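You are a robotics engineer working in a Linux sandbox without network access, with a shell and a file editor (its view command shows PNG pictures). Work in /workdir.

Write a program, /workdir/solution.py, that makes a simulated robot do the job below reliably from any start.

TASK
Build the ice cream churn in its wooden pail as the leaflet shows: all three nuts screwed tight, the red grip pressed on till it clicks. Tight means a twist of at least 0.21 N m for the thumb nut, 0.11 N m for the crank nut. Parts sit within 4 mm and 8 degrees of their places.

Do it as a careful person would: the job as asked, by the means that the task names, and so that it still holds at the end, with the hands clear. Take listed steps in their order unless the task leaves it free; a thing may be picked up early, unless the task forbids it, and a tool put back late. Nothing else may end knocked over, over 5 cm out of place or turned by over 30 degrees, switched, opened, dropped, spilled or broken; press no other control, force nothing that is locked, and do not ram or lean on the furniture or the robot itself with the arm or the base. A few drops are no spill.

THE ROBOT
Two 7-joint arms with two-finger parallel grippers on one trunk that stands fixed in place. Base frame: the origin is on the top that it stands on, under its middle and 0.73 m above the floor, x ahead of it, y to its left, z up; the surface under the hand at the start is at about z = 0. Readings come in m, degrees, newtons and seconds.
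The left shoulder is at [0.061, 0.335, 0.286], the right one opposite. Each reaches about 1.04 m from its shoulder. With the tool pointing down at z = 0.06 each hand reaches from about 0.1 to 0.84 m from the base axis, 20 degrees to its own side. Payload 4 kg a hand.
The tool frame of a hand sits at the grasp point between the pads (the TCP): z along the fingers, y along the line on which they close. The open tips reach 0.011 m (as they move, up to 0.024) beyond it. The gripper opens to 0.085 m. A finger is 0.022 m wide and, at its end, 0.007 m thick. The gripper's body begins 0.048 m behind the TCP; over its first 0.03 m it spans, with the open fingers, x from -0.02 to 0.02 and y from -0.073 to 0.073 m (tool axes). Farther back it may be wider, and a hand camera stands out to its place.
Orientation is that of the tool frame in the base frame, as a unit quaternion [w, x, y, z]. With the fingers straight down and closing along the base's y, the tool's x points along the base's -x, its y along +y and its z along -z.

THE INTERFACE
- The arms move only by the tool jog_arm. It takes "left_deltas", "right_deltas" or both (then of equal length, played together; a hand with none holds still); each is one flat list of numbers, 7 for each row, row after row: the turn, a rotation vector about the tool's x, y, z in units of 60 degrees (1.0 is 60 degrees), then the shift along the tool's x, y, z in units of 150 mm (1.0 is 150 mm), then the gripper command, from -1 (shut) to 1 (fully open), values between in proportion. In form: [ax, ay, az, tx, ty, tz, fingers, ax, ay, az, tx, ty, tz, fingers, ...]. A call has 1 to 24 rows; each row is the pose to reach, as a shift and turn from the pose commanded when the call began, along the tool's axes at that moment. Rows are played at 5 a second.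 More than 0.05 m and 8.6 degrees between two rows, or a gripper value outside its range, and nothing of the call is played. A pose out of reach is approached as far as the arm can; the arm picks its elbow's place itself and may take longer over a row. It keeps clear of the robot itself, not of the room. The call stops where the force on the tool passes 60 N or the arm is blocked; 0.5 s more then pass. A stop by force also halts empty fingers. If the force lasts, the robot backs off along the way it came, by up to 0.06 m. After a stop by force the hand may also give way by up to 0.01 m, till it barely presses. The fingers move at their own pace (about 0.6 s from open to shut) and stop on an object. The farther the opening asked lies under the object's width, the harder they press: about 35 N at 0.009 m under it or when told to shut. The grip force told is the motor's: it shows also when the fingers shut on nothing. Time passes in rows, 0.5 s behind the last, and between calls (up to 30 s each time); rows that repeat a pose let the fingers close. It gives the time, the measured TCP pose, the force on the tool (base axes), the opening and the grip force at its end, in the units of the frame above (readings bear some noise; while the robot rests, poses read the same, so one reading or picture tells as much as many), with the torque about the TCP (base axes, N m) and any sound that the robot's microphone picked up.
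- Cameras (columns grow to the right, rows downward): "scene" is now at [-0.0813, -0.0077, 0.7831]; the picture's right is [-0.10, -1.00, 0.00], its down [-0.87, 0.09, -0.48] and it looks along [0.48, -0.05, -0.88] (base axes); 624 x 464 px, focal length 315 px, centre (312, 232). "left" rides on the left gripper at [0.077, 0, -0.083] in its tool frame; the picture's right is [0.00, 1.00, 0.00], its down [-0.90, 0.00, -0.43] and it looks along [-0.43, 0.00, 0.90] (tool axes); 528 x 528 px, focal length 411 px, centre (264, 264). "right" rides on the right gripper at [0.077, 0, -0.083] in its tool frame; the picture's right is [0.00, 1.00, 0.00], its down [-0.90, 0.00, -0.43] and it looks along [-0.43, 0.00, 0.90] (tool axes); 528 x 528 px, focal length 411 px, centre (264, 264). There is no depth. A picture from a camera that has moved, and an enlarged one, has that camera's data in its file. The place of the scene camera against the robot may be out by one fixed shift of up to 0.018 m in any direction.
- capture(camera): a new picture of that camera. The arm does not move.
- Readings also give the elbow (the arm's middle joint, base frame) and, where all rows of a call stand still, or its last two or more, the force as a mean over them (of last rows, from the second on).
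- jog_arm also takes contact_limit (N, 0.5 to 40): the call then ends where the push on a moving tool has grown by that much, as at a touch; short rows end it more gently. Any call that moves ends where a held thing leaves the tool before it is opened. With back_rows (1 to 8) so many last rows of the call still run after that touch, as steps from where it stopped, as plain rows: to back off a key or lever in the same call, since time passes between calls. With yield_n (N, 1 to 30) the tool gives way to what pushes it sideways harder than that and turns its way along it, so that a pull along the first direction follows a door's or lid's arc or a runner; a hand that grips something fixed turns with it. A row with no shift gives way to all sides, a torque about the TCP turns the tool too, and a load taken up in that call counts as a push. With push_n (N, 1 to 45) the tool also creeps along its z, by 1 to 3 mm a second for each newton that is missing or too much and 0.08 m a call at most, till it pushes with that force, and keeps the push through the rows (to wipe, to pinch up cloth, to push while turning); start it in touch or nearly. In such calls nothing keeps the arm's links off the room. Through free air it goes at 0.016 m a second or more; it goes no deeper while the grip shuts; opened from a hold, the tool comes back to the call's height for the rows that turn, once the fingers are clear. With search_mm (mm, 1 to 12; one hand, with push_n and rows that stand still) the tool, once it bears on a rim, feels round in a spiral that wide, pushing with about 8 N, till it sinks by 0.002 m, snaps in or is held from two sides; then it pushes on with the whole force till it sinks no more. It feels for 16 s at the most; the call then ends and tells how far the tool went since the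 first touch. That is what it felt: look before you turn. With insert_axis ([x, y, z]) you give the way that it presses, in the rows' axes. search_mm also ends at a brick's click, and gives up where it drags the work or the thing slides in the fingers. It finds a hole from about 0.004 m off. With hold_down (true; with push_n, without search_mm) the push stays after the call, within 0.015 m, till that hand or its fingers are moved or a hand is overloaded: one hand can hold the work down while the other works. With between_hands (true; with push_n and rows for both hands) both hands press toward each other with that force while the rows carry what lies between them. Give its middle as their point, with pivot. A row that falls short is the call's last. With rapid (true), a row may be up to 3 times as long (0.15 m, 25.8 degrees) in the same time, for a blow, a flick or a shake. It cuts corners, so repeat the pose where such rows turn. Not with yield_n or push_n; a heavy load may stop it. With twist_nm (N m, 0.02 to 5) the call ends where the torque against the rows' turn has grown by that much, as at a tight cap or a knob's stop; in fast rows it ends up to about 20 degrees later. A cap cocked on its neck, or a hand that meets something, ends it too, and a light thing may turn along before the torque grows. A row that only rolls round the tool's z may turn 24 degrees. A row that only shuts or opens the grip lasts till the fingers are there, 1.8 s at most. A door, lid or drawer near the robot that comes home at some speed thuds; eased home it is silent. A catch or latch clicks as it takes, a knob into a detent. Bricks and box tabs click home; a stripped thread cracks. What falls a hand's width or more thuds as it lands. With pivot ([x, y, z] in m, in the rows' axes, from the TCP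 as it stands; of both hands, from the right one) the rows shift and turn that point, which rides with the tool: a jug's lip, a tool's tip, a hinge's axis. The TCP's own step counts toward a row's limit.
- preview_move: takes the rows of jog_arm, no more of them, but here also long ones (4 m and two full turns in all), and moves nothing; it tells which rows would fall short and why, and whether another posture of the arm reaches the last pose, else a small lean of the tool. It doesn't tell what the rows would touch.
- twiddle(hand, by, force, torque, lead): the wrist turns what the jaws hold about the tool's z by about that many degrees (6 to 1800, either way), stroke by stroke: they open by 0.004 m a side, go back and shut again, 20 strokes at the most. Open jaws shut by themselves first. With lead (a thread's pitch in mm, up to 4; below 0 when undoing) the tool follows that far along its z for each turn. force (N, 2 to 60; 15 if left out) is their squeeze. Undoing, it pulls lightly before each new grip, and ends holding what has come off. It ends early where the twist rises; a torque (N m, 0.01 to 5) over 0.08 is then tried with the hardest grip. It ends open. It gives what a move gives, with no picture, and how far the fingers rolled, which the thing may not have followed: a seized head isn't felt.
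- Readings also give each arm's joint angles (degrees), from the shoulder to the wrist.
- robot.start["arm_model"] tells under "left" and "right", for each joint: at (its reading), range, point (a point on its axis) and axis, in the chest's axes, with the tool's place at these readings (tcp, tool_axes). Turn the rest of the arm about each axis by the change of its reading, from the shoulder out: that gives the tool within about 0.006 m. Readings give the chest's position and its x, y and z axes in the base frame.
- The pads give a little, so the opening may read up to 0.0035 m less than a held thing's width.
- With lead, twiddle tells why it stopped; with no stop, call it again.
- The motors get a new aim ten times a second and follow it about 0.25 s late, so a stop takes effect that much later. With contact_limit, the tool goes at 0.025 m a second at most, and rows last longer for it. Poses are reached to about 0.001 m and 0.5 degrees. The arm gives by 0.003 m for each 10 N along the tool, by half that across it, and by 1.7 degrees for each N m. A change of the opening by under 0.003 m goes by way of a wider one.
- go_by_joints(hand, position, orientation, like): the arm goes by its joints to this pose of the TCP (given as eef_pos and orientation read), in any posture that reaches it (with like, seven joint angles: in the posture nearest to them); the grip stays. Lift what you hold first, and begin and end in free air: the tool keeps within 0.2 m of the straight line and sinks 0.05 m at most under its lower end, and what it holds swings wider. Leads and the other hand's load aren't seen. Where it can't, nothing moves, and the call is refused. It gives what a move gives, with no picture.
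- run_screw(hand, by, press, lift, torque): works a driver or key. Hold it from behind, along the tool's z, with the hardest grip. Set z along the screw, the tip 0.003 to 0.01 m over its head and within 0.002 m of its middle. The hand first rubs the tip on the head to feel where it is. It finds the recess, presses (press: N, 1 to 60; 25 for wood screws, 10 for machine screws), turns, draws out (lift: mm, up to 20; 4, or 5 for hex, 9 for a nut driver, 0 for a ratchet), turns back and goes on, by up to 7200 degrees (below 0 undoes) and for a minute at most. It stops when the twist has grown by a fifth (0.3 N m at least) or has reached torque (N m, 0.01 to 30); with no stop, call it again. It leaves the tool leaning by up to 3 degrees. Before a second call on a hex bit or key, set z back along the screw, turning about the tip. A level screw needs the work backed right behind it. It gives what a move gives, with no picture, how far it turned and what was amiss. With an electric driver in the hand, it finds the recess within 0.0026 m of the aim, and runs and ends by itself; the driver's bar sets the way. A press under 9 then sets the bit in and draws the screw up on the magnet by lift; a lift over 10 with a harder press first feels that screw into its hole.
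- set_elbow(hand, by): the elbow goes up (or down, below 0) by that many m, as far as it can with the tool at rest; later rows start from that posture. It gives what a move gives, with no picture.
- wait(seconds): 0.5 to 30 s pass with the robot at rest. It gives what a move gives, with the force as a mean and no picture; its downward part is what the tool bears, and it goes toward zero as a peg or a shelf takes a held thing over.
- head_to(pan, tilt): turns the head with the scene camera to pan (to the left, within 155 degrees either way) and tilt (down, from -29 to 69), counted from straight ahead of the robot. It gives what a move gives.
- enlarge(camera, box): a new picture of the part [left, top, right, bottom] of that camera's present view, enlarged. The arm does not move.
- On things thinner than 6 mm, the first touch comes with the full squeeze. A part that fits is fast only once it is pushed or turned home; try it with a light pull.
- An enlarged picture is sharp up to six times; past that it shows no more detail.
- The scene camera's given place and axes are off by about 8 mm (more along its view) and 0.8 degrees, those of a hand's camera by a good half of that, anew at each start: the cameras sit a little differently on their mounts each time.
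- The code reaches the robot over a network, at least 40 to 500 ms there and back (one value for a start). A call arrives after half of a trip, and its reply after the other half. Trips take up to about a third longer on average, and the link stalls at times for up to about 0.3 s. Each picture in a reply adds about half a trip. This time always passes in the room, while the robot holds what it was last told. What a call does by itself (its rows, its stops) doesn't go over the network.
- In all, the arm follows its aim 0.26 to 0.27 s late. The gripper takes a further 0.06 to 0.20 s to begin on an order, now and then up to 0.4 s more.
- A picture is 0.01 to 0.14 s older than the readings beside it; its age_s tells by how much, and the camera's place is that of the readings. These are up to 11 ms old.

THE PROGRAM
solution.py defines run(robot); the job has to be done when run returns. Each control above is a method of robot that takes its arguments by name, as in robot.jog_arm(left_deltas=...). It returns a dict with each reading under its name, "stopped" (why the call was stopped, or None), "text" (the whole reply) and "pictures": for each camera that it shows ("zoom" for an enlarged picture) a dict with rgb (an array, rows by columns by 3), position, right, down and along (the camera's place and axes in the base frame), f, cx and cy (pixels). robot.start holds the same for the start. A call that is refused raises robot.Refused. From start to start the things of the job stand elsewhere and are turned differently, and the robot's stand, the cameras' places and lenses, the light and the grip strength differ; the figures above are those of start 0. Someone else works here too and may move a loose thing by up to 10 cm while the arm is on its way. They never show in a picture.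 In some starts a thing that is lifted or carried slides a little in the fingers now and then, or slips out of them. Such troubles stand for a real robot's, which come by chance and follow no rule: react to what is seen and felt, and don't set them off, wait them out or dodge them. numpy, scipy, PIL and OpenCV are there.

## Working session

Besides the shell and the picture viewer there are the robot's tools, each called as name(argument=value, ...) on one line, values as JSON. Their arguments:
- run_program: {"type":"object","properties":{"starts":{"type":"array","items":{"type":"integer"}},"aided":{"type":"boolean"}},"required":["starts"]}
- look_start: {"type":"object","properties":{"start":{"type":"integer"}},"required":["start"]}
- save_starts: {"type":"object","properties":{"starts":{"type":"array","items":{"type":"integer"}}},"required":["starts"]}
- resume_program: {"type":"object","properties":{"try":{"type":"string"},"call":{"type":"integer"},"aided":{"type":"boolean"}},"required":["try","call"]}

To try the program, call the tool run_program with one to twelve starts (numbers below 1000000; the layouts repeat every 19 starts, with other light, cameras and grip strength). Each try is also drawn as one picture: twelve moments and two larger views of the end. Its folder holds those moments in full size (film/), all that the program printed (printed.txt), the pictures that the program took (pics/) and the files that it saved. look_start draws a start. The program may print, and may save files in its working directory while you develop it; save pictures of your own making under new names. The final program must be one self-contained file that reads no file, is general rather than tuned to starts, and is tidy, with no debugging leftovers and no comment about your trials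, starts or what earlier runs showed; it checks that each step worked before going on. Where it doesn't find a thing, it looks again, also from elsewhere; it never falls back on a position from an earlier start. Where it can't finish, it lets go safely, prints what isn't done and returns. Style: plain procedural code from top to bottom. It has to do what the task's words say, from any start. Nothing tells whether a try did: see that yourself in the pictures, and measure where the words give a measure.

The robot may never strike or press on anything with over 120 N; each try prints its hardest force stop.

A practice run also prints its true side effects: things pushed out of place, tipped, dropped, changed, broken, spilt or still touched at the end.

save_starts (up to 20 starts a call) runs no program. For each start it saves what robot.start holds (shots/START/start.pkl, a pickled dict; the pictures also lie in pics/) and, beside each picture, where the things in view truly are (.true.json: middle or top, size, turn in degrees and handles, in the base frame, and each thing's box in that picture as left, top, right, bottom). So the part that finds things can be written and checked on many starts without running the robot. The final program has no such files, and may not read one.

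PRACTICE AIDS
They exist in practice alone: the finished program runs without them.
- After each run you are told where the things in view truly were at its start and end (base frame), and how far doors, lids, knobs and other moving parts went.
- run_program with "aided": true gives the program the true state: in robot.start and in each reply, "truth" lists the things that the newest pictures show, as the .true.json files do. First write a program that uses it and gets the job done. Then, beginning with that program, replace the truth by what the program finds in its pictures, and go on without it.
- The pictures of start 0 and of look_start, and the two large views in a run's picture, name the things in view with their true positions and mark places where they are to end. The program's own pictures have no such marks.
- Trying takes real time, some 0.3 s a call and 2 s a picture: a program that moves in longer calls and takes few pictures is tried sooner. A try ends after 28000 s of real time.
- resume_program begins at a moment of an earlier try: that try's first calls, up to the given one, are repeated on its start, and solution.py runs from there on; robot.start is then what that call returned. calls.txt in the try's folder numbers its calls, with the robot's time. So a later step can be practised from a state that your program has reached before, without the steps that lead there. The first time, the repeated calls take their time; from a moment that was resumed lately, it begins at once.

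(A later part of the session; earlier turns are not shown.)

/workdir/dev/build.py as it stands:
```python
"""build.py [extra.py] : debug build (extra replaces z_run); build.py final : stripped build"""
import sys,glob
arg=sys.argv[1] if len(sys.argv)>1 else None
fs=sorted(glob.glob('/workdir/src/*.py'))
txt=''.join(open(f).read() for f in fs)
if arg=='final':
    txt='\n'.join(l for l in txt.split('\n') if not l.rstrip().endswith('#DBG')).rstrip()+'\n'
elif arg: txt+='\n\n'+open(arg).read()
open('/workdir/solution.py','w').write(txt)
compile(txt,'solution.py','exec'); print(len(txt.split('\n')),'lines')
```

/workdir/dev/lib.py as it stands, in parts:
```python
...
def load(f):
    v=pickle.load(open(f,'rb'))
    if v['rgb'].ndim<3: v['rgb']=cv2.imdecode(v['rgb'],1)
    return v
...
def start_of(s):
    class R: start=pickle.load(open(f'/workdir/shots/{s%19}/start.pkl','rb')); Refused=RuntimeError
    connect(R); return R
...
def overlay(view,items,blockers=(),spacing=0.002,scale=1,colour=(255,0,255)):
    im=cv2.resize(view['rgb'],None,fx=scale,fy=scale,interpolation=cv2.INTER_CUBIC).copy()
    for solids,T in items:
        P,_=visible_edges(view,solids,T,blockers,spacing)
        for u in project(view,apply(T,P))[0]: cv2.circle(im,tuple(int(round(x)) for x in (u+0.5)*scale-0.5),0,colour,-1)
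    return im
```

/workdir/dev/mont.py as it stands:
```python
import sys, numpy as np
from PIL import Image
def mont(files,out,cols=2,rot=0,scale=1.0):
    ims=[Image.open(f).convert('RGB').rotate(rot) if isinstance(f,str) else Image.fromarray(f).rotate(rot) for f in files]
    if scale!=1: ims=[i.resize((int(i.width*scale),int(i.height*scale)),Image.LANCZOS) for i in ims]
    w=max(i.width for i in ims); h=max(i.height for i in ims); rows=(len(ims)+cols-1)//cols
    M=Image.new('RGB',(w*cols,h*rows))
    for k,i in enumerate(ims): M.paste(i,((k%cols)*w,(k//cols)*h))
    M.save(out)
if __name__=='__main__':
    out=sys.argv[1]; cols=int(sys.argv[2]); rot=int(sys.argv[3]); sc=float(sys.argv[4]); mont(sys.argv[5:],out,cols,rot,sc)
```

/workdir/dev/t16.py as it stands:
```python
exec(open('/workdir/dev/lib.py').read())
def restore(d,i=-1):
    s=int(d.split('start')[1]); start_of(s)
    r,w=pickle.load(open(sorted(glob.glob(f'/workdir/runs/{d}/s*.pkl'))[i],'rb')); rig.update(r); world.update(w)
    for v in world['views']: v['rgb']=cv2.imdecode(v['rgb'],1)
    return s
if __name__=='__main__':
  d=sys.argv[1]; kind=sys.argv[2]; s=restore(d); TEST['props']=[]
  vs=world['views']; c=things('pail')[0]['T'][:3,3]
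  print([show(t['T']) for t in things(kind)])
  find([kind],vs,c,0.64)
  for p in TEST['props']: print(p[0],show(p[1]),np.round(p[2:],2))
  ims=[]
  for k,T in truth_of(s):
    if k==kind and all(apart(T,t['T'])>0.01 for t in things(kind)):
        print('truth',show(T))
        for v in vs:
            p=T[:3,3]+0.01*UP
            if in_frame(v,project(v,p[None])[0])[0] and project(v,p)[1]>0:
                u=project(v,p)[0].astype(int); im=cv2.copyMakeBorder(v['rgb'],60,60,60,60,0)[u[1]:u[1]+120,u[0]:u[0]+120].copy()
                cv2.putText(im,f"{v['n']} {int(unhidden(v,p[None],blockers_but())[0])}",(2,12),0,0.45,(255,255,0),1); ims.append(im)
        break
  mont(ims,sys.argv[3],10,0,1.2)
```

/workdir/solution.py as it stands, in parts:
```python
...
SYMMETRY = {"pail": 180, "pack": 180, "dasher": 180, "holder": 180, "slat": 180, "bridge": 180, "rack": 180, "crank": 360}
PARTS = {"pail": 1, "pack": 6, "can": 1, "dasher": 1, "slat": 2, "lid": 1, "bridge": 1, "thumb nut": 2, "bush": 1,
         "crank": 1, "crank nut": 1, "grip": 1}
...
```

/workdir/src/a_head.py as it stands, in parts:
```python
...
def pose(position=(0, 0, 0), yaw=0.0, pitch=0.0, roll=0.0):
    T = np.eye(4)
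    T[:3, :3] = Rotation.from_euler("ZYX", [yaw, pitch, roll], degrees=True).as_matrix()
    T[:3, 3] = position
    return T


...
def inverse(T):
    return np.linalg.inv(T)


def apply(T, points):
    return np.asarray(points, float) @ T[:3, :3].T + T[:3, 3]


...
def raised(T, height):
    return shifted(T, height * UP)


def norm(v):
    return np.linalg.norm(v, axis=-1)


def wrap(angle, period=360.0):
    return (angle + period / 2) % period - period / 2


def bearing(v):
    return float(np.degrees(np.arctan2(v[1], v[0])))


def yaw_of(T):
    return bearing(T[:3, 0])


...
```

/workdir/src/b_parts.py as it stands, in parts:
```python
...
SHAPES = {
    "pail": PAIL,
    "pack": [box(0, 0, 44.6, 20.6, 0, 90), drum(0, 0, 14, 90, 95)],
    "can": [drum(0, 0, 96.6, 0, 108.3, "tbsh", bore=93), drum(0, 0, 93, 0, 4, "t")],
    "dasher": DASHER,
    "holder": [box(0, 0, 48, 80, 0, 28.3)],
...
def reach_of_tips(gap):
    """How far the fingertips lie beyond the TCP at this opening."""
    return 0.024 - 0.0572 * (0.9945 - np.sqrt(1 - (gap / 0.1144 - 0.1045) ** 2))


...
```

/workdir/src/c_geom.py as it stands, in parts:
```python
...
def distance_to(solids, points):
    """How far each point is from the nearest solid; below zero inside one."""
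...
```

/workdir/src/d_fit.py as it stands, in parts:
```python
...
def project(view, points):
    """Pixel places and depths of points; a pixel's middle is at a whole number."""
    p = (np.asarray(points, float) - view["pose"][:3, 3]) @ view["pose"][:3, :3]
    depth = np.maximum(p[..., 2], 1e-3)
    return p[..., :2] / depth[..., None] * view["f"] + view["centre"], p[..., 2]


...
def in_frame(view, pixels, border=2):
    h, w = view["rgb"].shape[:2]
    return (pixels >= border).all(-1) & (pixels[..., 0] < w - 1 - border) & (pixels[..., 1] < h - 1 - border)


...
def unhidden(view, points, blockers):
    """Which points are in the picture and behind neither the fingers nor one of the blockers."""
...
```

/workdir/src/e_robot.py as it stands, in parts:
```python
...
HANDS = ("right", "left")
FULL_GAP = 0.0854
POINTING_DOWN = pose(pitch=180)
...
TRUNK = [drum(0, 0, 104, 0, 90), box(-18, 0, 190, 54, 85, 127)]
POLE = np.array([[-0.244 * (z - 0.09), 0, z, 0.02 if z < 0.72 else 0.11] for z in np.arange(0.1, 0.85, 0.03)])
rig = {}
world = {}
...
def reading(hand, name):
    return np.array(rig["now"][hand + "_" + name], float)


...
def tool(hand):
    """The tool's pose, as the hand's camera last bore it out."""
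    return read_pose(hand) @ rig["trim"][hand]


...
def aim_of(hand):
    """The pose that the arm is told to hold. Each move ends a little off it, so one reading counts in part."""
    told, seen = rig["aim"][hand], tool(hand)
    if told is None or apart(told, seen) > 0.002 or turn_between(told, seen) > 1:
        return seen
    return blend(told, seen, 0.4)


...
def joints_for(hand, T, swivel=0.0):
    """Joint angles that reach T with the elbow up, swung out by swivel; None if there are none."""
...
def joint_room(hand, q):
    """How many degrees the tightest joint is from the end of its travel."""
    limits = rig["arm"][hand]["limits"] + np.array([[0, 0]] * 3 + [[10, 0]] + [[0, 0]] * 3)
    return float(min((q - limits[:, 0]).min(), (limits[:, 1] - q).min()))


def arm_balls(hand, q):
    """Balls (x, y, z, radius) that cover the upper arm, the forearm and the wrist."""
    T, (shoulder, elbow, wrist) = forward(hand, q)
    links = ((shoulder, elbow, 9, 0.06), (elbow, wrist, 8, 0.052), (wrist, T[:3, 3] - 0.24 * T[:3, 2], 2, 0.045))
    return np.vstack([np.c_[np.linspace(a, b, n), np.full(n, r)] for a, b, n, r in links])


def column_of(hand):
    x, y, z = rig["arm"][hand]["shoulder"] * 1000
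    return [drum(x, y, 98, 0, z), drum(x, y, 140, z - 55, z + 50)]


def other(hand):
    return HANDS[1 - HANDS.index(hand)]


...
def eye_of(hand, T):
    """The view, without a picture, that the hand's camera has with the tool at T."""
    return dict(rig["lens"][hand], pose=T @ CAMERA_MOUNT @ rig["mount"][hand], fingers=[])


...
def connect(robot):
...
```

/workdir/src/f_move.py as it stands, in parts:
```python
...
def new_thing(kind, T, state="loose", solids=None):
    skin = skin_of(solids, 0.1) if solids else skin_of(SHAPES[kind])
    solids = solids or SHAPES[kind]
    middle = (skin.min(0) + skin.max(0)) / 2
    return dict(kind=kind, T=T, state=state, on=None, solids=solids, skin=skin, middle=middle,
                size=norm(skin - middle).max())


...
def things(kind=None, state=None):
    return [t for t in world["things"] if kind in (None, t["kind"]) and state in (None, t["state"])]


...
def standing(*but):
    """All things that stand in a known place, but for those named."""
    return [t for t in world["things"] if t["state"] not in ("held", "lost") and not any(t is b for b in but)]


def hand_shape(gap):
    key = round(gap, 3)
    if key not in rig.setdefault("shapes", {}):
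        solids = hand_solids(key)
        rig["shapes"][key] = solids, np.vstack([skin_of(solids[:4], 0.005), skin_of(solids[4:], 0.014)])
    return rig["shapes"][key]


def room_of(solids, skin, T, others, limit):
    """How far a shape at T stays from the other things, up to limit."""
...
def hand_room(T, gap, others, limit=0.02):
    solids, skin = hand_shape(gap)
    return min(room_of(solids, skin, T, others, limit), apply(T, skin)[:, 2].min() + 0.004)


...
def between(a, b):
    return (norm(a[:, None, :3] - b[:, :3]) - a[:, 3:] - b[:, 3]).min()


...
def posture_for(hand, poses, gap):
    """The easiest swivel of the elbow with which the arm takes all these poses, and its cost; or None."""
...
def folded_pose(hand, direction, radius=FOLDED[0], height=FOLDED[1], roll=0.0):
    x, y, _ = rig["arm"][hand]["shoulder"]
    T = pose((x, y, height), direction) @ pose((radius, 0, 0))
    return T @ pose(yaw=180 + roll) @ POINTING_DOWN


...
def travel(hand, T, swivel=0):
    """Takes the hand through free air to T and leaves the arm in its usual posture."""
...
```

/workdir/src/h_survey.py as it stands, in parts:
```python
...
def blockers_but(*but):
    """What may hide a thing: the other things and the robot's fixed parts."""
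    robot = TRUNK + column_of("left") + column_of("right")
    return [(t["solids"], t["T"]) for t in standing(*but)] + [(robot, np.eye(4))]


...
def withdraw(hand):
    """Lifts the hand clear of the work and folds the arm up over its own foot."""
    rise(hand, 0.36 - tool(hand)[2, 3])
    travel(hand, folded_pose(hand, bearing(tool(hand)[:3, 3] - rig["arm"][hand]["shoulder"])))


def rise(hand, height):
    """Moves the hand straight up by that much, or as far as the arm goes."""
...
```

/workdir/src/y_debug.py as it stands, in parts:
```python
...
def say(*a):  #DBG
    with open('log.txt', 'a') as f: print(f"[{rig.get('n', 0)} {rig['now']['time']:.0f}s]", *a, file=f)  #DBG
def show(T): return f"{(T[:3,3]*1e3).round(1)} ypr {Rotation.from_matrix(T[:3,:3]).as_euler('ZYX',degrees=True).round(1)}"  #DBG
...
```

```bash
cd /workdir; cat > src/i_plan.py <<'EOF'
# ---------------------------------------------------------------- choosing how to move a part

# Where the fingertips hold a part (x, y, z), its width there (all mm), the yaw of the hand, and a cost.
HOLDS = {
    "pack": [(0, 0, 73, 22, 0, 0), (0, 0, 73, 45.5, 90, 1.5)],
    "can": [(0, 47.4, 94, 3.8, 0, 0)],
    "dasher": [(0, 0, 135, 13.7, 0, 0)],
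    "slat": [(2.5, 0, 78, 5, 0, 0)],
    "lid": [(0, 0, 19.5, 29.4, 0, 0)],
    "bridge": [(0, 0, 2.5, 38, 0, 0), (36, 0, 2.5, 38, 0, 0.7), (70, 0, 2.5, 38, 0, 2)],
    "thumb nut": [(0, 0, 5, 29.6, 0, 0)],
    "bush": [(0, 0, 13.7, 30, 0, 0), (0, 0, 9, 30, 0, 1)],
    "crank": [(0, 0, 3, 25.8, 0, 0), (32, 0, 2, 17.5, 0, 1.5), (0, 0, 10.5, 27.8, 90, 3)],
    "crank nut": [(0, 0, 5, 28, 0, 0)],
    "grip": [(0, 0, 21, 24.3, 0, 0)],
}
# For each kind: the part that it goes on, its seats there, the height of its foot when seated, the height at which
# it can first touch, and how far over the seat it may be let go.
SEATS = {
    "pack": ("pail", [pose(yaw=a) @ pose((0.0648, 0, 0), 90) for a in range(30, 360, 60)], 0.012, 0.107, 0.02),
    "can": ("pail", [pose()], 0.012, 0.107, 0.004),
    "dasher": ("can", [pose()], 0.016, 0.12, 0.0),
    "slat": ("dasher", [pose((0.0317, 0, 0)), pose((-0.0317, 0, 0))], 0.02, 0.12, 0.01),
    "lid": ("dasher", [pose()], 0.112, 0.202, 0.006),
    "bridge": ("pail", [pose()], 0.15, 0.202, 0.003),
    "thumb nut": ("pail", [pose((0.101, 0, 0)), pose((-0.101, 0, 0))], 0.1723, 0.179, 0.0),
    "bush": ("dasher", [pose()], 0.1525, 0.202, 0.009),
    "crank": ("dasher", [pose()], 0.1715, 0.202, 0.002),
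    "crank nut": ("dasher", [pose()], 0.1935, 0.202, 0.0),
    "grip": ("crank", [pose((0.062, 0, 0))], 0.1805, 0.218, 0.0),
}


def key_of(T):
    return (np.round(T[:3], 4) + 0.0).tobytes()


def turns_of(kind):
    """The yaws by which a part can be turned and still be held, or seated, in the same way."""
    return range(0, 360, 15 if kind == "dasher" else SYMMETRY.get(kind, 15))


@functools.cache
def grasps_of(kind):
    """Poses of the tool in the part's frame, each with the width between the pads and a cost."""
    grasps, part = {}, [new_thing(kind, np.eye(4))]
    for (x, y, tip, width, yaw, cost), flip, pitch in itertools.product(HOLDS[kind], (0, 180), range(-45, 46, 15)):
        tips = np.array([x, y, max(tip, 1.5 + 11 * abs(np.sin(np.radians(pitch))))]) / 1e3
        G = pose(tips, yaw + flip, pitch) @ POINTING_DOWN @ pose((0, 0, -reach_of_tips(width / 1e3)))
        if room_of(*hand_shape(width / 1e3 + 0.014), G, part, 0.01) > 0.001:
            for spin in turns_of(kind):
                grasps[key_of(pose(yaw=spin) @ G)] = pose(yaw=spin) @ G, width / 1e3, cost + abs(pitch) / 12
    return list(grasps.values())


def top_of(thing):
    return apply(thing["T"], thing["skin"])[:, 2].max()


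def height_to_clear(thing, T, within):
    """How far the thing at T must rise to be well over all that stands near it."""
    skin, tallest = apply(T, thing["skin"]), 0.0
    low, high = skin.min(0) - within, skin.max(0) + within
    for neighbour in standing(thing):
        points = apply(neighbour["T"], neighbour["skin"])
        near = ((points > low) & (points < high))[:, :2].all(1)
        if near.any() and neighbour["kind"] in SHAPES:
            tallest = max(tallest, points[near, 2].max())
    return tallest + 0.02 - skin[:, 2].min()


def reach_cost(hand, T):
    q = joints_for(hand, T)
    return np.inf if q is None or joint_room(hand, q * [0, 0, 0, 1, 0, 0, 0]) < 4 else abs(q[6]) / 150


def station(hand, T, gap, others, top, least, drop=0.0):
    """How the hand can come straight down from top over T, to T or at most drop over it; None if it cannot."""
    stop = next((h for h in np.arange(0, drop + 1e-6, 0.001) if hand_room(raised(T, h), gap, others, 0.004) >= least), None)
    if stop is None:
        return None
    height, tightest = stop + 0.004, 0.012
    while height < top:
        room = hand_room(raised(T, height), gap, others)
        if room < least:
            return None
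        height, tightest = height + max(room, 0.005), min(tightest, room)
    posture = posture_for(hand, [raised(T, h) for h in np.linspace(stop, top, 4)], gap)
    return posture and dict(gap=gap, top=top, stop=stop, swivel=posture[0],
                            cost=posture[1] + (0.012 - tightest) * 200 + stop * 60)


def pick_station(hand, thing, T, width):
    others, top = standing(thing), max(0.08, height_to_clear(thing, thing["T"], 0.06))
    for more in (0.024, 0.014):
        found = station(hand, T, min(width + more, FULL_GAP), others, top, 0.003)
        if found:
            seen = unhidden(eye_of(hand, raised(T, top)), apply(thing["T"], thing["skin"][::5]), blockers_but(thing))
            return dict(found, cost=found["cost"] + (0.024 - more) * 100 + 6 * (1 - seen.mean()) ** 2)
    return None


def plan_move(parts, goals, drop):
    """The easiest way to take one of the parts to one of the goals, which come with costs; or None."""
    reach, stations, options = {}, {}, []

    def quick(hand, T):
        key = hand, key_of(T)
        if key not in reach:
            reach[key] = reach_cost(hand, T)
        return reach[key]

    for hand in HANDS:
        bias = 0 if hand == "right" else 2 if hand in rig["calibrated"] else 5
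        for G, width, cost in grasps_of(parts[0]["kind"]):
            ends = [(more + quick(hand, goal @ G if drop < 0.01 else raised(goal @ G, 0.01)), goal) for goal, more in goals]
            for part in parts:
                begin = bias + cost + quick(hand, part["T"] @ G)
                options += [(begin + end, hand, part, G, width, goal) for end, goal in ends if begin + end < np.inf]
    best = None
    for bound, hand, part, G, width, goal in sorted(options, key=lambda option: option[0]):
        if best and bound >= best["cost"] - 0.3:
            break
        start, end = (hand, "pick", key_of(part["T"] @ G)), (hand, "place", key_of(goal @ G))
        if start not in stations and stations.get(end, True):
            stations[start] = pick_station(hand, part, part["T"] @ G, width)
        if end not in stations and stations.get(start):
            stations[end] = station(hand, goal @ G, width + (0.005 if width < 0.01 else 0.008), standing(part),
                                    max(0.05, height_to_clear(part, goal, 0.15)), 0.001, drop)
        if stations.get(start) and stations.get(end):
            cost = bound + stations[start]["cost"] + stations[end]["cost"]
            if not best or cost < best["cost"]:
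                best = dict(cost=cost, hand=hand, part=part, grasp=G, width=width, goal=goal,
                            pick=stations[start], place=stations[end])
    return best


def base_of(kind):
    return things(SEATS[kind][0], "placed")[0]


def free_seats(kind):
    """The seats of this kind that are still empty, the one nearest to the right arm's foot first."""
    base = base_of(kind)["T"]
    seats = [pose((*base[:2, 3], SEATS[kind][2]), yaw_of(base)) @ seat for seat in SEATS[kind][1]]
    seats = [S for S in seats if all(norm(S[:2, 3] - t["T"][:2, 3]) > 0.025 for t in things(kind, "placed"))]
    return sorted(seats, key=lambda S: norm(S[:2, 3] - rig["arm"]["right"]["shoulder"][:2]))


def plan_seating(kind, parts):
    seat = free_seats(kind)[0]
    goals = [(seat @ pose(yaw=turn), 0) for turn in ((0, 180) if kind == "crank" else turns_of(kind))]
    if kind == "dasher":
        outward = bearing(seat[:3, 3] - rig["arm"]["right"]["shoulder"])
        goals = [(goal, abs(wrap(yaw_of(goal) - outward + 90, 180)) / 15) for goal, _ in goals]
    return plan_move(parts, goals, SEATS[kind][4])


EOF
cat > dev/t20.py <<'EOF'
"offline planner check on states/N.pkl"
exec(open('/workdir/dev/lib.py').read())
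def restore(s):
    start_of(s); r,w=pickle.load(open(f'/workdir/states/{s}.pkl','rb')); rig.update(r); world.update(w)
def brief(p):
    pitch=Rotation.from_matrix((p['grasp']@POINTING_DOWN)[:3,:3]).as_euler('ZYX',degrees=True)[1]
    return f"{p['part']['kind'][:7]}:{p['hand'][0].upper()}{pitch:.0f}/{p['cost']:.1f}"+(f"^{p['place']['stop']*1e3:.0f}" if p['place']['stop'] else '')+(f"s{p['pick']['swivel']},{p['place']['swivel']}" if p['pick']['swivel'] or p['place']['swivel'] else '')
if __name__=='__main__':
  for s in map(int,sys.argv[1:]):
    restore(s); things('pail')[0]['state']='placed'; out=[]; t0=time.time()
    for kind in list(PARTS)[1:]:
        for _ in range(PARTS[kind]):
            p=plan_seating(kind,things(kind,'loose'))
            if p is None:
                out.append(f'**{kind} NONE**'); part=things(kind,'loose')[0]; goal=free_seats(kind)[0]
            else:
                out.append(brief(p)); part,goal=p['part'],p['goal']
                if p['hand']=='left': rig['calibrated'].add('left')
            part.update(T=goal,state='placed',on=base_of(kind))
    print(s,round(time.time()-t0),' '.join(out),flush=True)
EOF
(python3 dev/t20.py 0 1 2 3 4 5 6 7 8 > /tmp/a.txt 2>&1 &  python3 dev/t20.py 9 10 11 12 14 15 16 17 18 > /tmp/b.txt 2>&1; wait); cat /tmp/a.txt /tmp/b.txt
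```

```text
0 9 pack:R-0/4.8^8 pack:R-15/4.3^11 pack:R-0/2.7^8 pack:R-0/2.8^8 pack:R-0/2.7^8 pack:R-0/5.0^8 can:R-0/1.4 dasher:R-0/0.4 slat:R-0/4.8 slat:R-0/4.0 lid:R-0/1.6 bridge:R-0/1.8 thumb n:R0/0.4 thumb n:R-0/0.5 bush:R-0/1.2 crank:R-45/10.0 crank n:R-15/1.7 grip:R-15/2.3
1 7 pack:R-0/2.9^8 pack:R-0/2.5^8 pack:R-0/2.0^8 pack:R-0/2.2^8 pack:R-0/2.3^8 pack:R-0/2.8^8 can:R-0/0.9 dasher:R15/2.3 slat:R-0/4.3 slat:R-0/5.1 lid:R-15/2.5 bridge:R-15/3.5 thumb n:R0/1.2 thumb n:R15/1.3 bush:R0/1.3 crank:R-45/5.8 crank n:R0/0.1 grip:R-0/0.0
2 19 pack:R-30/6.1^14 pack:R-30/5.9^14 pack:R-15/4.0^11 pack:R-15/4.1^11 pack:R-0/4.2^8 pack:R-15/7.1^11 can:R-15/3.0 dasher:R-15/1.5 slat:L-0/10.0 **slat NONE** lid:R-15/2.6 bridge:R-15/1.5 thumb n:R-30/4.4 thumb n:R-0/0.0 bush:R0/2.9 crank:R-30/4.5 crank n:R-0/0.9 grip:R-15/1.7
3 9 pack:R-0/2.8^8 pack:R-0/2.6^8 pack:R-0/2.0^8 pack:R-0/2.4^8 pack:R-0/3.0^8 pack:R-0/5.6^8 can:R-0/0.9 dasher:R-0/0.6 slat:R-0/4.1 slat:R-0/3.3 lid:R-30/2.8 bridge:R-0/0.7 thumb n:R0/0.3 thumb n:R15/1.3 bush:R15/3.2^2 crank:R-45/8.4 crank n:R-0/0.6 grip:R-30/3.5
4 19 pack:R-0/4.6^8 pack:R-15/3.4^11 pack:R-30/7.7^15 pack:R-0/2.4^8 pack:R-0/2.6^8 pack:R15/5.5^11 can:R-0/1.3 dasher:R-0/0.7 slat:R-0/5.1 slat:L-0/7.9 lid:R-15/2.3 bridge:R-15/2.3 thumb n:R0/0.9 thumb n:R-0/1.6 **bush NONE** crank:R-45/5.7 crank n:R-30/2.7 grip:R-0/0.0
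5 17 pack:R-30/6.5^1 pack:R-30/8.2^15 pack:L-0/7.8^8 pack:R-15/3.5^11 pack:R-15/3.8^11 **pack NONE** can:R-15/2.8 dasher:R-0/2.2 slat:L-0/8.0 slat:R-0/5.7 lid:R-15/2.4 bridge:R-0/2.8 thumb n:R0/1.3 thumb n:R0/0.9 bush:R-0/2.6 crank:R-45/5.6 crank n:R-0/0.7 grip:R-0/1.0
6 21 pack:R-15/5.5^5 pack:R-0/4.4^8 pack:R-0/4.2^8 pack:R-0/3.2^8 pack:R-15/6.3^11 pack:R-0/2.9^8 can:R0/1.4 dasher:R-0/1.0 slat:R-0/5.3 slat:R-0/4.4 lid:R-0/2.3 bridge:R-0/3.4 thumb n:R-0/0.0 thumb n:R-30/4.2 bush:R-15/4.4^2 **crank NONE** crank n:R-15/1.3 grip:R-0/0.0
7 22 pack:R-45/8.0^3 pack:R-30/10.2^15 pack:R-45/12.9^19 pack:R-30/4.7^14 pack:R-15/4.7^11 pack:R-15/4.7^10 can:R-30/5.2^3 dasher:R-15/2.6 **slat NONE** **slat NONE** lid:R-30/2.6 bridge:R-15/3.4 thumb n:R-45/4.0 thumb n:R-45/8.5 bush:R-15/3.2^2 crank:R-0/4.0 crank n:R-0/1.5 grip:R-45/5.5
8 14 pack:R-15/4.9^5 pack:R-0/4.4^8 pack:R-0/3.4^8 pack:R-0/2.7^8 pack:R-30/6.6^14 pack:R-15/6.9^10 can:R-0/1.8 dasher:R-0/0.1 slat:R-0/4.5 slat:R-0/3.8 lid:R-0/1.7 bridge:R-0/1.5 thumb n:R-15/1.9 thumb n:R-45/4.0 bush:R-15/3.3^2 crank:R-0/1.6 crank n:R-0/0.0 grip:R-0/0.0
9 8 pack:R-0/4.5^8 pack:R-0/4.3^8 pack:R-0/3.0^8 pack:R-15/4.3^11 pack:R-30/5.8^14 pack:R-30/6.1^14 can:R0/1.1 dasher:R-0/0.7 slat:R-0/4.8 slat:R-0/3.8 lid:R-0/1.6 bridge:R-30/5.1 thumb n:R-0/0.3 thumb n:R0/0.1 bush:R0/1.3 crank:R-15/3.4 crank n:R-30/4.2 grip:R0/0.0
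10 20 pack:R-0/3.5^8 pack:R-0/2.9^8 pack:R-15/3.9^11 pack:R-0/4.8^8 pack:R-0/2.4^8 pack:L-30/12.6^15 can:R-0/1.0 dasher:R-0/0.5 slat:R-0/4.1 slat:R-0/5.0 lid:R-30/2.8 bridge:R-0/3.2 thumb n:R-0/0.4 thumb n:R-0/0.3 bush:R-0/6.0 crank:L-15/7.2 crank n:R-0/0.1 grip:R-0/0.1
11 6 pack:R-0/2.4^8 pack:R-0/2.1^8 pack:R-0/2.3^8 pack:R-0/2.5^8 pack:R15/5.5^11 pack:R30/6.9^15 can:R-0/0.9 dasher:R-0/0.6 slat:R-0/3.8 slat:R-0/3.1 lid:R15/2.4 bridge:R-0/0.5 thumb n:R-0/0.5 thumb n:R-15/2.6 bush:R0/1.3 crank:R30/4.4 **crank nut NONE** **grip NONE**
12 8 pack:R-15/4.6^11 pack:R-0/4.7^8 pack:R-0/3.0^8 pack:R-0/3.1^8 pack:R-0/3.4^8 pack:R-15/5.6^11 can:R0/1.1 dasher:R-0/0.6 slat:R-0/4.8 slat:R-0/3.9 lid:R-15/2.3 bridge:R-0/3.5 thumb n:R0/0.1 thumb n:R-0/0.1 bush:R-0/1.5 crank:R-0/2.2 crank n:R-0/0.0 grip:R-0/0.1
14 10 pack:R-0/2.6^8 pack:R-0/2.4^8 pack:R-0/2.4^8 pack:R-0/2.5^8 pack:R-0/3.1^8 pack:R-0/4.9^8 can:R-0/1.0 dasher:R-0/2.0 slat:L-0/8.2 slat:L-0/4.6 lid:R-15/2.3 bridge:L-0/2.4 thumb n:R0/0.2 thumb n:R-0/1.1 bush:R15/2.9^2 crank:R-0/1.9 crank n:R-30/3.7 grip:L-0/2.6
15 19 pack:R-30/6.4^14 pack:R-30/7.7^15 pack:L-0/7.7^8 pack:R-15/3.7^11 pack:R-0/3.6^8 pack:R-15/4.8^10 can:R-15/3.3 dasher:R-15/1.7 slat:R-0/6.7 slat:R-0/5.8 lid:R-15/2.3 bridge:R-15/2.7 thumb n:R0/1.4 thumb n:R0/1.3 bush:R0/2.6 crank:R-45/6.8 crank n:R-15/1.3 grip:R-15/1.3
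16 10 pack:R-0/2.9^8 pack:R-0/2.5^8 pack:R-0/2.2^8 pack:R-0/2.4^8 pack:R-0/3.1^8 pack:R-0/4.3^8 can:R-0/0.9 dasher:R-0/0.7 slat:R-0/3.9 slat:R-0/3.2 lid:R0/2.0 bridge:R-0/2.4 thumb n:R0/1.2 thumb n:R0/1.2 bush:R-0/1.3 crank:R-45/7.0 crank n:R-0/0.8 grip:R-15/3.3
17 19 pack:R-30/5.7^2 pack:R-15/4.6^11 pack:R-15/3.5^11 pack:R-0/3.5^8 pack:R-0/2.8^8 pack:R-0/3.3^8 can:R0/1.5 dasher:R-0/1.4 slat:R-0/7.7 slat:L-0/7.6 lid:R-15/2.3 bridge:R-0/1.6 thumb n:R-0/1.2 thumb n:R-30/3.8 bush:R0/1.6 crank:R-30/3.7 crank n:R-45/4.6 grip:R-0/0.0
18 14 pack:R-30/6.5^2 pack:R-30/4.6^14 pack:R-15/4.6^11 pack:R-0/4.7^8 pack:R-15/3.8^11 pack:R-15/4.8^11 can:R-30/5.4^3 dasher:R-15/1.6 **slat NONE** **slat NONE** lid:R-15/2.5 bridge:R-15/2.0 thumb n:R-15/2.3 thumb n:R-45/5.5 bush:R-15/3.6^2 crank:R-0/2.7 crank n:R-0/0.9 grip:R-0/0.7
```

```bash
cd /workdir; cat > dev/t21.py <<'EOF'
exec(open('/workdir/dev/t20.py').read().split("if __name__")[0])
from collections import Counter
def pitch_of(G): return round(Rotation.from_matrix((G@POINTING_DOWN)[:3,:3]).as_euler('ZYX',degrees=True)[1])
for s in map(int,sys.argv[1:]):
    restore(s); things('pail')[0]['state']='placed'
    for kind in list(PARTS)[1:]:
        for _ in range(PARTS[kind]):
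            p=plan_seating(kind,things(kind,'loose'))
            if p is None:
                part=things(kind,'loose')[0]; goal=free_seats(kind)[0]; print(s,kind,show(part['T']),'->',show(goal))
                print('  near',[(t['kind'],round(room_of(part['solids'],part['skin'],part['T'],[t],0.1)*1e3)) for t in standing(part) if room_of(part['solids'],part['skin'],part['T'],[t],0.1)<0.08])
                for hand in HANDS:
                    a,b=Counter(),Counter()
                    for G,w,c in grasps_of(kind):
                        if reach_cost(hand,part['T']@G)<9 and pick_station(hand,part,part['T']@G,w): a[(pitch_of(G),round(w*1e3))]+=1
                        for g in [goal]+([goal@pose(yaw=180)] if kind=='crank' else []):
                          if reach_cost(hand,raised(g@G,0.01))<9 and station(hand,g@G,w+(0.005 if w<0.01 else 0.008),standing(part),max(0.05,height_to_clear(part,g,0.15)),0.001,SEATS[kind][4]): b[(pitch_of(G),round(w*1e3))]+=1
                    print('  ',hand,'pick',dict(a),'place',dict(b))
            else: part,goal=p['part'],p['goal']
            part.update(T=goal,state='placed',on=base_of(kind))
EOF
(python3 dev/t21.py 2 4 5 > /tmp/a.txt 2>&1 &  python3 dev/t21.py 6 7 11 18 > /tmp/b.txt 2>&1; wait); cat /tmp/a.txt /tmp/b.txt
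```

```text
2 slat [403.5 -13.2   8. ] ypr [169.9   0.    0. ] -> [ 274.5 -328.4   20. ] ypr [100.2   0.    0. ]
  near [('holder', -11)]
   right pick {(-45, 5): 4, (-30, 5): 4, (-15, 5): 4, (0, 5): 4, (15, 5): 4, (30, 5): 4, (45, 5): 4} place {}
   left pick {(-45, 5): 2, (-30, 5): 4, (-15, 5): 4, (0, 5): 4, (15, 5): 4, (30, 5): 4, (45, 5): 2} place {}
4 bush [148.3 366.3   0. ] ypr [0. 0. 0.] -> [189.5 -53.9 152.5] ypr [161.5   0.    0. ]
  near [('mould', 60)]
   right pick {} place {(-45, 30): 16, (-30, 30): 19, (-15, 30): 48, (0, 30): 48, (15, 30): 48, (30, 30): 19, (45, 30): 16}
   left pick {} place {(-45, 30): 14, (-30, 30): 24, (-15, 30): 48, (0, 30): 48, (15, 30): 48, (30, 30): 24, (45, 30): 14}
5 pack [ 147.6 -323.8    0. ] ypr [147.3   0.    0. ] -> [ 345.4 -300.5   12. ] ypr [90.  0.  0.]
  near [('pail', 22), ('pack', 34), ('pack', 59)]
   right pick {} place {(-30, 22): 2, (-15, 22): 2, (0, 22): 2, (15, 22): 2, (30, 22): 2, (-45, 46): 1, (-30, 46): 1, (-15, 46): 1, (0, 46): 1, (15, 46): 1, (30, 46): 1, (45, 46): 1}
   left pick {} place {(-30, 22): 1, (-15, 22): 1, (15, 22): 1, (30, 22): 1, (-30, 46): 1, (30, 46): 1}
6 crank [ 185.9 -306.3    0. ] ypr [-140.6    0.     0. ] -> [ 329.8 -300.4  171.5] ypr [90.  0.  0.]
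  near [('pail', 35), ('can', 77), ('pack', 50)]
   right pick {} place {(-45, 26): 2, (-30, 26): 4, (-15, 26): 4, (0, 26): 4, (15, 26): 4, (30, 26): 4, (45, 26): 2, (-30, 18): 4, (-15, 18): 4, (0, 18): 4, (15, 18): 4, (30, 18): 4, (45, 18): 4, (-45, 18): 2, (0, 28): 4}
   left pick {} place {(-45, 26): 1, (-30, 26): 2, (-15, 26): 2, (15, 26): 2, (30, 26): 2, (45, 26): 1, (-30, 18): 2, (-15, 18): 2, (0, 18): 2, (15, 18): 2, (30, 18): 2, (45, 18): 2, (-45, 18): 1}
7 slat [268.6 -90.7   8. ] ypr [8. 0. 0.] -> [ 213.9 -427.1   20. ] ypr [60.  0.  0.]
  near [('holder', -11), ('bush', 77), ('slat', 36)]
   right pick {(-45, 5): 2, (-30, 5): 2, (-15, 5): 4, (0, 5): 4, (15, 5): 4, (30, 5): 2, (45, 5): 2} place {}
   left pick {(-45, 5): 4, (-30, 5): 4, (-15, 5): 4, (0, 5): 4, (15, 5): 4, (30, 5): 4, (45, 5): 4} place {}
7 slat [263.  -51.1   8. ] ypr [8. 0. 0.] -> [ 245.6 -372.2   20. ] ypr [60.  0.  0.]
  near [('holder', -11)]
   right pick {(-45, 5): 2, (-30, 5): 4, (-15, 5): 4, (0, 5): 4, (15, 5): 4, (30, 5): 4, (45, 5): 2} place {}
   left pick {(-45, 5): 4, (-30, 5): 4, (-15, 5): 4, (0, 5): 4, (15, 5): 4, (30, 5): 4, (45, 5): 4} place {}
11 crank nut [ 985.2 -448.7    0. ] ypr [0. 0. 0.] -> [ 590.7 -399.2  193.5] ypr [89.2  0.   0. ]
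  near [('leaflet', 68)]
   right pick {} place {(-45, 28): 13, (-30, 28): 18, (-15, 28): 24, (0, 28): 24, (15, 28): 24, (30, 28): 18, (45, 28): 13}
   left pick {} place {(-45, 28): 3, (45, 28): 3}
11 grip [ 720.5 -482.     0. ] ypr [0. 0. 0.] -> [ 591.5 -337.2  180.5] ypr [89.2  0.   0. ]
  near [('pail', 29), ('pack', 64), ('pack', 79)]
   right pick {} place {(-45, 24): 10, (-30, 24): 17, (-15, 24): 24, (0, 24): 24, (15, 24): 24, (30, 24): 17, (45, 24): 12}
   left pick {} place {(-45, 24): 6, (45, 24): 6}
18 slat [ 546.1 -196.     8. ] ypr [177.2   0.    0. ] -> [ 196.4 -496.1   20. ] ypr [42.6  0.   0. ]
  near [('holder', -11), ('slat', 36)]
   right pick {(-45, 5): 2, (-30, 5): 2, (-15, 5): 4, (0, 5): 4, (15, 5): 4, (30, 5): 2, (45, 5): 2} place {}
   left pick {(-45, 5): 2, (-30, 5): 2, (-15, 5): 2, (15, 5): 2, (30, 5): 2, (45, 5): 2} place {}
18 slat [ 544.2 -236.     8. ] ypr [177.2   0.    0. ] -> [ 243.1 -453.2   20. ] ypr [42.6  0.   0. ]
  near [('holder', -11), ('leaflet', 45)]
   right pick {(-45, 5): 2, (-15, 5): 4, (0, 5): 4, (15, 5): 4, (45, 5): 2} place {}
   left pick {(-45, 5): 2, (-30, 5): 2, (-15, 5): 2, (15, 5): 2, (30, 5): 2, (45, 5): 2} place {}
```

```bash
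cd /workdir; cat > dev/t22.py <<'EOF'
exec(open('/workdir/dev/t20.py').read().split("if __name__")[0])
from collections import Counter
def pitch_of(G): return round(Rotation.from_matrix((G@POINTING_DOWN)[:3,:3]).as_euler('ZYX',degrees=True)[1])
def why(hand,part,T,w):
    q=joints_for(hand,T)
    if q is None: return 'reach'
    if reach_cost(hand,T)>9: return 'q4'
    for h in np.arange(0,0.08,0.005):
        r=[(room_of(*hand_shape(w+0.014),raised(T,h),[t],0.02),t['kind']) for t in standing(part)]
        if min(r)[0]<0.003: return 'hand-'+min(r)[1]
    if hand_room(T,w+0.014,[])<0.003: return 'table'
    if max(joint_room(hand,joints_for(hand,T,s)) for s in (0,-25,25,-50,50))<4: return 'joint%d'%np.argmin(np.minimum(q-rig['arm'][hand]['limits'][:,0],rig['arm'][hand]['limits'][:,1]-q))
    if not posture_for(hand,[T],w+0.014):
        balls=arm_balls(hand,q); skin=apply(T,hand_shape(w+0.014)[1][::3]); skin=np.c_[skin,np.zeros(len(skin))]; whole=np.vstack([balls,skin])
        r=[(between(whole,POLE),'pole'),(between(skin,balls[:7]),'upper'),(distance_to(column_of(hand),skin).min(),'owncol'),((distance_to(TRUNK,whole)-whole[:,3]).min(),'trunk'),((distance_to(column_of(other(hand)),whole)-whole[:,3]).min(),'othercol')]
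        r+=[((distance_to(t["solids"], apply(inverse(t["T"]), balls[2:, :3])) - balls[2:, 3]).min(),t['kind']) for t in standing() if t['size']>0.06]
        return 'arm-%s%d'%(min(r)[1],round(min(r)[0]*100))
    for top in (0.2,0.15,0.1,0.08,0.05,0.03):
        if posture_for(hand,[raised(T,h) for h in np.linspace(0,top,4)],w+0.014): return 'OK%.2f'%top
    return 'lift'
for s,kind,near in ((4,'bush',(0.148,0.366)),(5,'pack',(0.147,-0.324)),(6,'crank',(0.186,-0.306)),(11,'crank nut',(0.985,-0.449)),(11,'grip',(0.72,-0.48))):
    restore(s); things('pail')[0]['state']='placed'
    part=min(things(kind),key=lambda t:norm(t['T'][:2,3]-near))
    for k in list(PARTS)[1:]:
        for t in things(k):
            if t is not part and list(PARTS).index(k)<=list(PARTS).index(kind): t.update(T=free_seats(k)[0],state='placed')
        if k==kind: break
    print(s,kind,'top',round(height_to_clear(part,part['T'],0.06),3))
    for hand in HANDS:
        c=Counter((pitch_of(G),why(hand,part,part['T']@G,w)) for G,w,_ in grasps_of(kind))
        for p in sorted({k[0] for k in c}): 
            d={k[1]:v for k,v in c.items() if k[0]==p and k[1] not in ('reach','q4')}
            if d: print('  ',hand,p,d)
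print(rig['arm']['right'])
EOF
sed -i 's/range(-45, 46, 15)):/range(-60, 76, 15)):/' src/i_plan.py; python3 dev/t22.py
```

```text
4 bush top 0.096
   right -60 {'table': 18, 'hand-mould': 2}
   right -45 {'arm-othercol-5': 2, 'arm-othercol-4': 10, 'arm-othercol-3': 2, 'arm-othercol-1': 2, 'arm-othercol1': 2, 'hand-mould': 6}
   right -30 {'arm-othercol-6': 4, 'arm-othercol-4': 4, 'arm-othercol-3': 2, 'arm-othercol-2': 2, 'arm-othercol-1': 2, 'hand-mould': 6, 'arm-othercol-5': 4}
   right -15 {'arm-othercol-7': 4, 'arm-othercol-8': 4, 'arm-othercol-6': 4, 'arm-othercol-4': 2, 'arm-othercol-3': 2, 'arm-othercol-2': 4, 'hand-mould': 4, 'OK0.05': 4}
   right 0 {'arm-othercol-4': 12, 'arm-othercol-3': 36}
   right 15 {'arm-othercol-1': 2, 'arm-othercol-6': 4, 'arm-othercol-7': 4, 'arm-othercol-8': 4, 'arm-othercol-4': 2, 'arm-othercol-3': 2, 'arm-othercol-2': 4, 'hand-mould': 4, 'arm-othercol0': 2}
   right 30 {'arm-othercol-6': 4, 'arm-othercol-4': 4, 'arm-othercol-3': 2, 'arm-othercol-2': 2, 'arm-othercol-1': 2, 'hand-mould': 6, 'arm-othercol-5': 4}
   right 45 {'arm-othercol-5': 6, 'arm-othercol-4': 6, 'arm-othercol-3': 2, 'arm-othercol-1': 2, 'arm-othercol0': 2, 'hand-mould': 6}
   right 60 {'arm-pole-5': 2, 'arm-othercol-5': 2, 'arm-othercol-4': 6, 'arm-othercol-2': 2, 'arm-othercol-1': 2, 'arm-othercol1': 2, 'OK0.15': 2, 'hand-mould': 2}
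   right 75 {'table': 18, 'hand-mould': 2}
   left -60 {'table': 16, 'hand-mould': 18}
   left -45 {'arm-owncol1': 2, 'hand-mould': 20, 'arm-owncol0': 2}
   left 45 {'hand-mould': 20, 'arm-owncol0': 4}
   left 60 {'hand-mould': 18, 'arm-owncol1': 4, 'arm-owncol-1': 4, 'arm-owncol-2': 4, 'OK0.15': 2, 'arm-owncol-4': 2}
   left 75 {'hand-mould': 18, 'table': 30}
5 pack top 0.127
   right -60 {'hand-pail': 2}
   right -45 {'hand-pail': 2}
   right 45 {'hand-pack': 2}
   right 60 {'hand-pail': 1, 'hand-pack': 1}
   right 75 {'arm-owncol-5': 1, 'hand-pail': 1, 'arm-owncol-4': 1, 'hand-pack': 1}
   left -60 {'arm-othercol-5': 1, 'hand-pail': 1}
   left -45 {'arm-othercol-4': 1, 'hand-pail': 1}
   left -30 {'arm-othercol-4': 1, 'hand-pack': 1}
   left -15 {'arm-othercol1': 1, 'arm-othercol-5': 1, 'arm-othercol0': 1}
   left 0 {'arm-othercol-3': 2, 'arm-othercol-4': 2}
   left 15 {'arm-othercol-5': 1, 'arm-othercol-2': 1, 'arm-othercol-4': 1}
   left 30 {'arm-othercol-4': 1, 'hand-pack': 1}
   left 45 {'arm-othercol-4': 1, 'hand-pack': 1}
   left 60 {'arm-othercol-5': 1, 'hand-pack': 1}
   left 75 {'arm-pole-5': 1, 'hand-pack': 1}
6 crank top 0.127
   right -60 {'hand-pail': 2}
   right -45 {'hand-thumb nut': 2}
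   right -30 {'hand-pail': 1}
   right 30 {'hand-pail': 1}
   right 45 {'hand-thumb nut': 2}
   right 60 {'hand-pail': 2}
   right 75 {'hand-pail': 2, 'table': 1}
   left -60 {'hand-pail': 2}
   left -45 {'hand-thumb nut': 2}
   left -30 {'hand-pail': 2}
   left -15 {'hand-pail': 2, 'arm-othercol-6': 2}
   left 0 {'arm-othercol1': 1, 'arm-othercol-1': 1, 'arm-othercol-2': 1, 'arm-othercol-4': 1, 'hand-pail': 2}
   left 15 {'arm-othercol-6': 2, 'hand-pail': 1, 'arm-othercol0': 1}
   left 30 {'hand-pail': 2}
   left 45 {'hand-thumb nut': 2}
   left 60 {'hand-pail': 2}
   left 75 {'hand-pail': 2}
11 crank nut top 0.02
   right -60 {'hand-leaflet': 4}
   right -45 {'hand-leaflet': 4}
   right 45 {'hand-leaflet': 4}
   right 60 {'hand-leaflet': 4}
   right 75 {'hand-leaflet': 4}
11 grip top 0.21
   right -60 {'hand-pack': 2, 'hand-pail': 6, 'hand-can': 1, 'hand-dasher': 1, 'hand-lid': 1}
   right -45 {'hand-pail': 10, 'hand-can': 1, 'hand-bush': 1, 'hand-bridge': 1}
   right -30 {'hand-bridge': 6, 'hand-pail': 7}
   right -15 {'hand-thumb nut': 4, 'hand-pail': 10, 'hand-bridge': 2}
   right 0 {'hand-bridge': 13, 'hand-pail': 11}
   right 15 {'hand-pail': 10, 'hand-bridge': 2, 'hand-thumb nut': 4}
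   right 30 {'hand-pail': 7, 'hand-bridge': 6}
   right 45 {'hand-pail': 10, 'hand-can': 1, 'hand-bush': 1, 'hand-bridge': 1}
   right 60 {'hand-pail': 6, 'hand-pack': 2, 'hand-can': 1, 'hand-dasher': 1, 'hand-lid': 1}
   right 75 {'hand-pail': 10, 'hand-can': 1}
{'shoulder': array([ 0.0599, -0.3299,  0.2858]), 'sense': np.float64(1.0), 'limits': array([[-175.,  175.],
       [-126.,  126.],
       [-175.,  175.],
       [   2.,  145.],
       [-175.,  175.],
       [-117.,  117.],
       [-175.,  175.]]), 'lengths': array([0.4208, 0.3144, 0.3095])}
```

```bash
cd /workdir; cat > dev/t23.py <<'EOF'
exec(open('/workdir/dev/t16.py').read().split("if __name__")[0])
ims=[]
for d,p in (('027_start11',(0.985,-0.449,0.01)),('026_start5',(0.147,-0.324,0.05))):
    s=restore(d); vs=world['views']; p=np.array(p)
    print([(show(t['T']),t['solids']) for t in things('leaflet')])
    V=sorted([v for v in vs if in_frame(v,project(v,p[None])[0],30)[0] and project(v,p)[1]>0 and unhidden(v,p[None],())[0]],key=lambda v:project(v,p)[1])[:3]
    ims+=[overlay(v,[(t['solids'],t['T']) for t in things() if t['kind'] in('leaflet','crank nut')]+[(column_of('right'),np.eye(4))],spacing=0.004) for v in V]
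mont(ims,'view/a.png',3,0,0.9)
EOF
python3 dev/t23.py
```

```text
[('[ 742.4 -254.1    0. ] ypr [45. 30.  0.]', [{'kind': 'box', 'x': 0.005, 'y': 0.0, 'a': 0.005, 'b': np.float64(0.2280161400404459), 'z0': 0.0, 'z1': 0.3, 'show': 'tbs'}])]
[('[ 494.3 -297.8    0. ] ypr [ 0. 30.  0.]', [{'kind': 'box', 'x': 0.005, 'y': 0.0, 'a': 0.005, 'b': np.float64(0.22285618868445284), 'z0': 0.0, 'z1': 0.3, 'show': 'tbs'}])]
```

View /workdir/view/a.png

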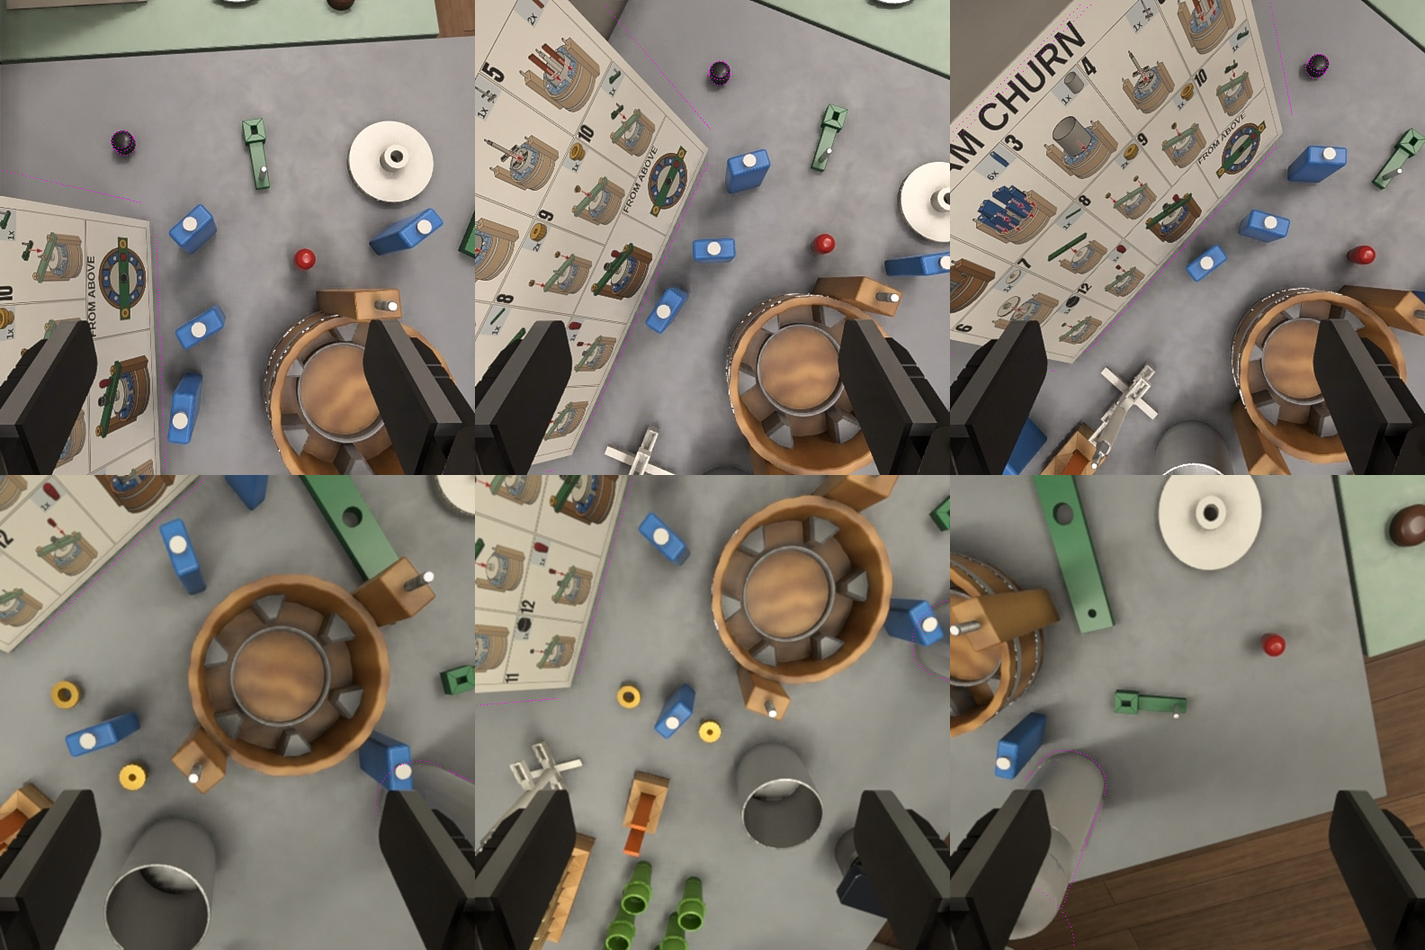

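```bash
cd /workdir; cat > dev/x4.py <<'EOF'
def preview(hand, Ts):
    o = aim_of(hand); rows = [inverse(o) @ T for T in Ts]
    flat = [float(v) for T in rows for v in (*Rotation.from_matrix(T[:3, :3]).as_rotvec(degrees=True) / 60, *T[:3, 3] / 0.15, 0.0)]
    try: return rig['robot'].preview_move(**{hand + '_deltas': np.round(flat, 6).tolist()})['text']
    except rig['robot'].Refused as e: return 'REFUSED ' + str(e)
def run(robot):
    connect(robot); rig['calibrated'] = set()
    rise('right', 0.36 - tool('right')[2, 3])
    first = True
    for d, r in ((-90, 0.19), (-90, 0.35), (-150, 0.35)):
        travel('right', folded_pose('right', d, r))
        if first: travel('left', pose((0.25, -0.1, 0.33), 90) @ POINTING_DOWN); first = False
        say('park', d, r, reading('right', 'joint angles'))
        for z in (0.097, 0.027):
            for yaw, lean in ((0, 0), (180, 0), (180, -15), (0, 15), (0, 30), (90, 15)):
                Ts = [pose((0.06 + x, -0.33, z), yaw, lean) @ POINTING_DOWN for x in np.arange(0.2, 0.05, -0.007)]
                say(z, yaw, lean, preview('left', [raised(Ts[0], 0.2)] + Ts)[:330].replace('\n', ' '))
    withdraw('left'); travel('right', folded_pose('right', 0, 0.3, 0.33))
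    for yaw, lean in ((180, 0), (180, -30), (180, -45), (20, 45), (20, 60)):
        Ts = [pose((0.06 + x, -0.33, 0.03), yaw, lean) @ POINTING_DOWN for x in np.arange(0.27, 0.05, -0.01)]
        mine = [x for x, T in zip(np.arange(0.27, 0.05, -0.01), Ts) if posture_for('right', [T], 0.04)]
        say('own', yaw, lean, 'mine', min(mine) if mine else None, preview('right', [raised(Ts[0], 0.2)] + Ts)[:330].replace('\n', ' '))
EOF
python3 dev/build.py dev/x4.py
```

```text
1438 lines
```

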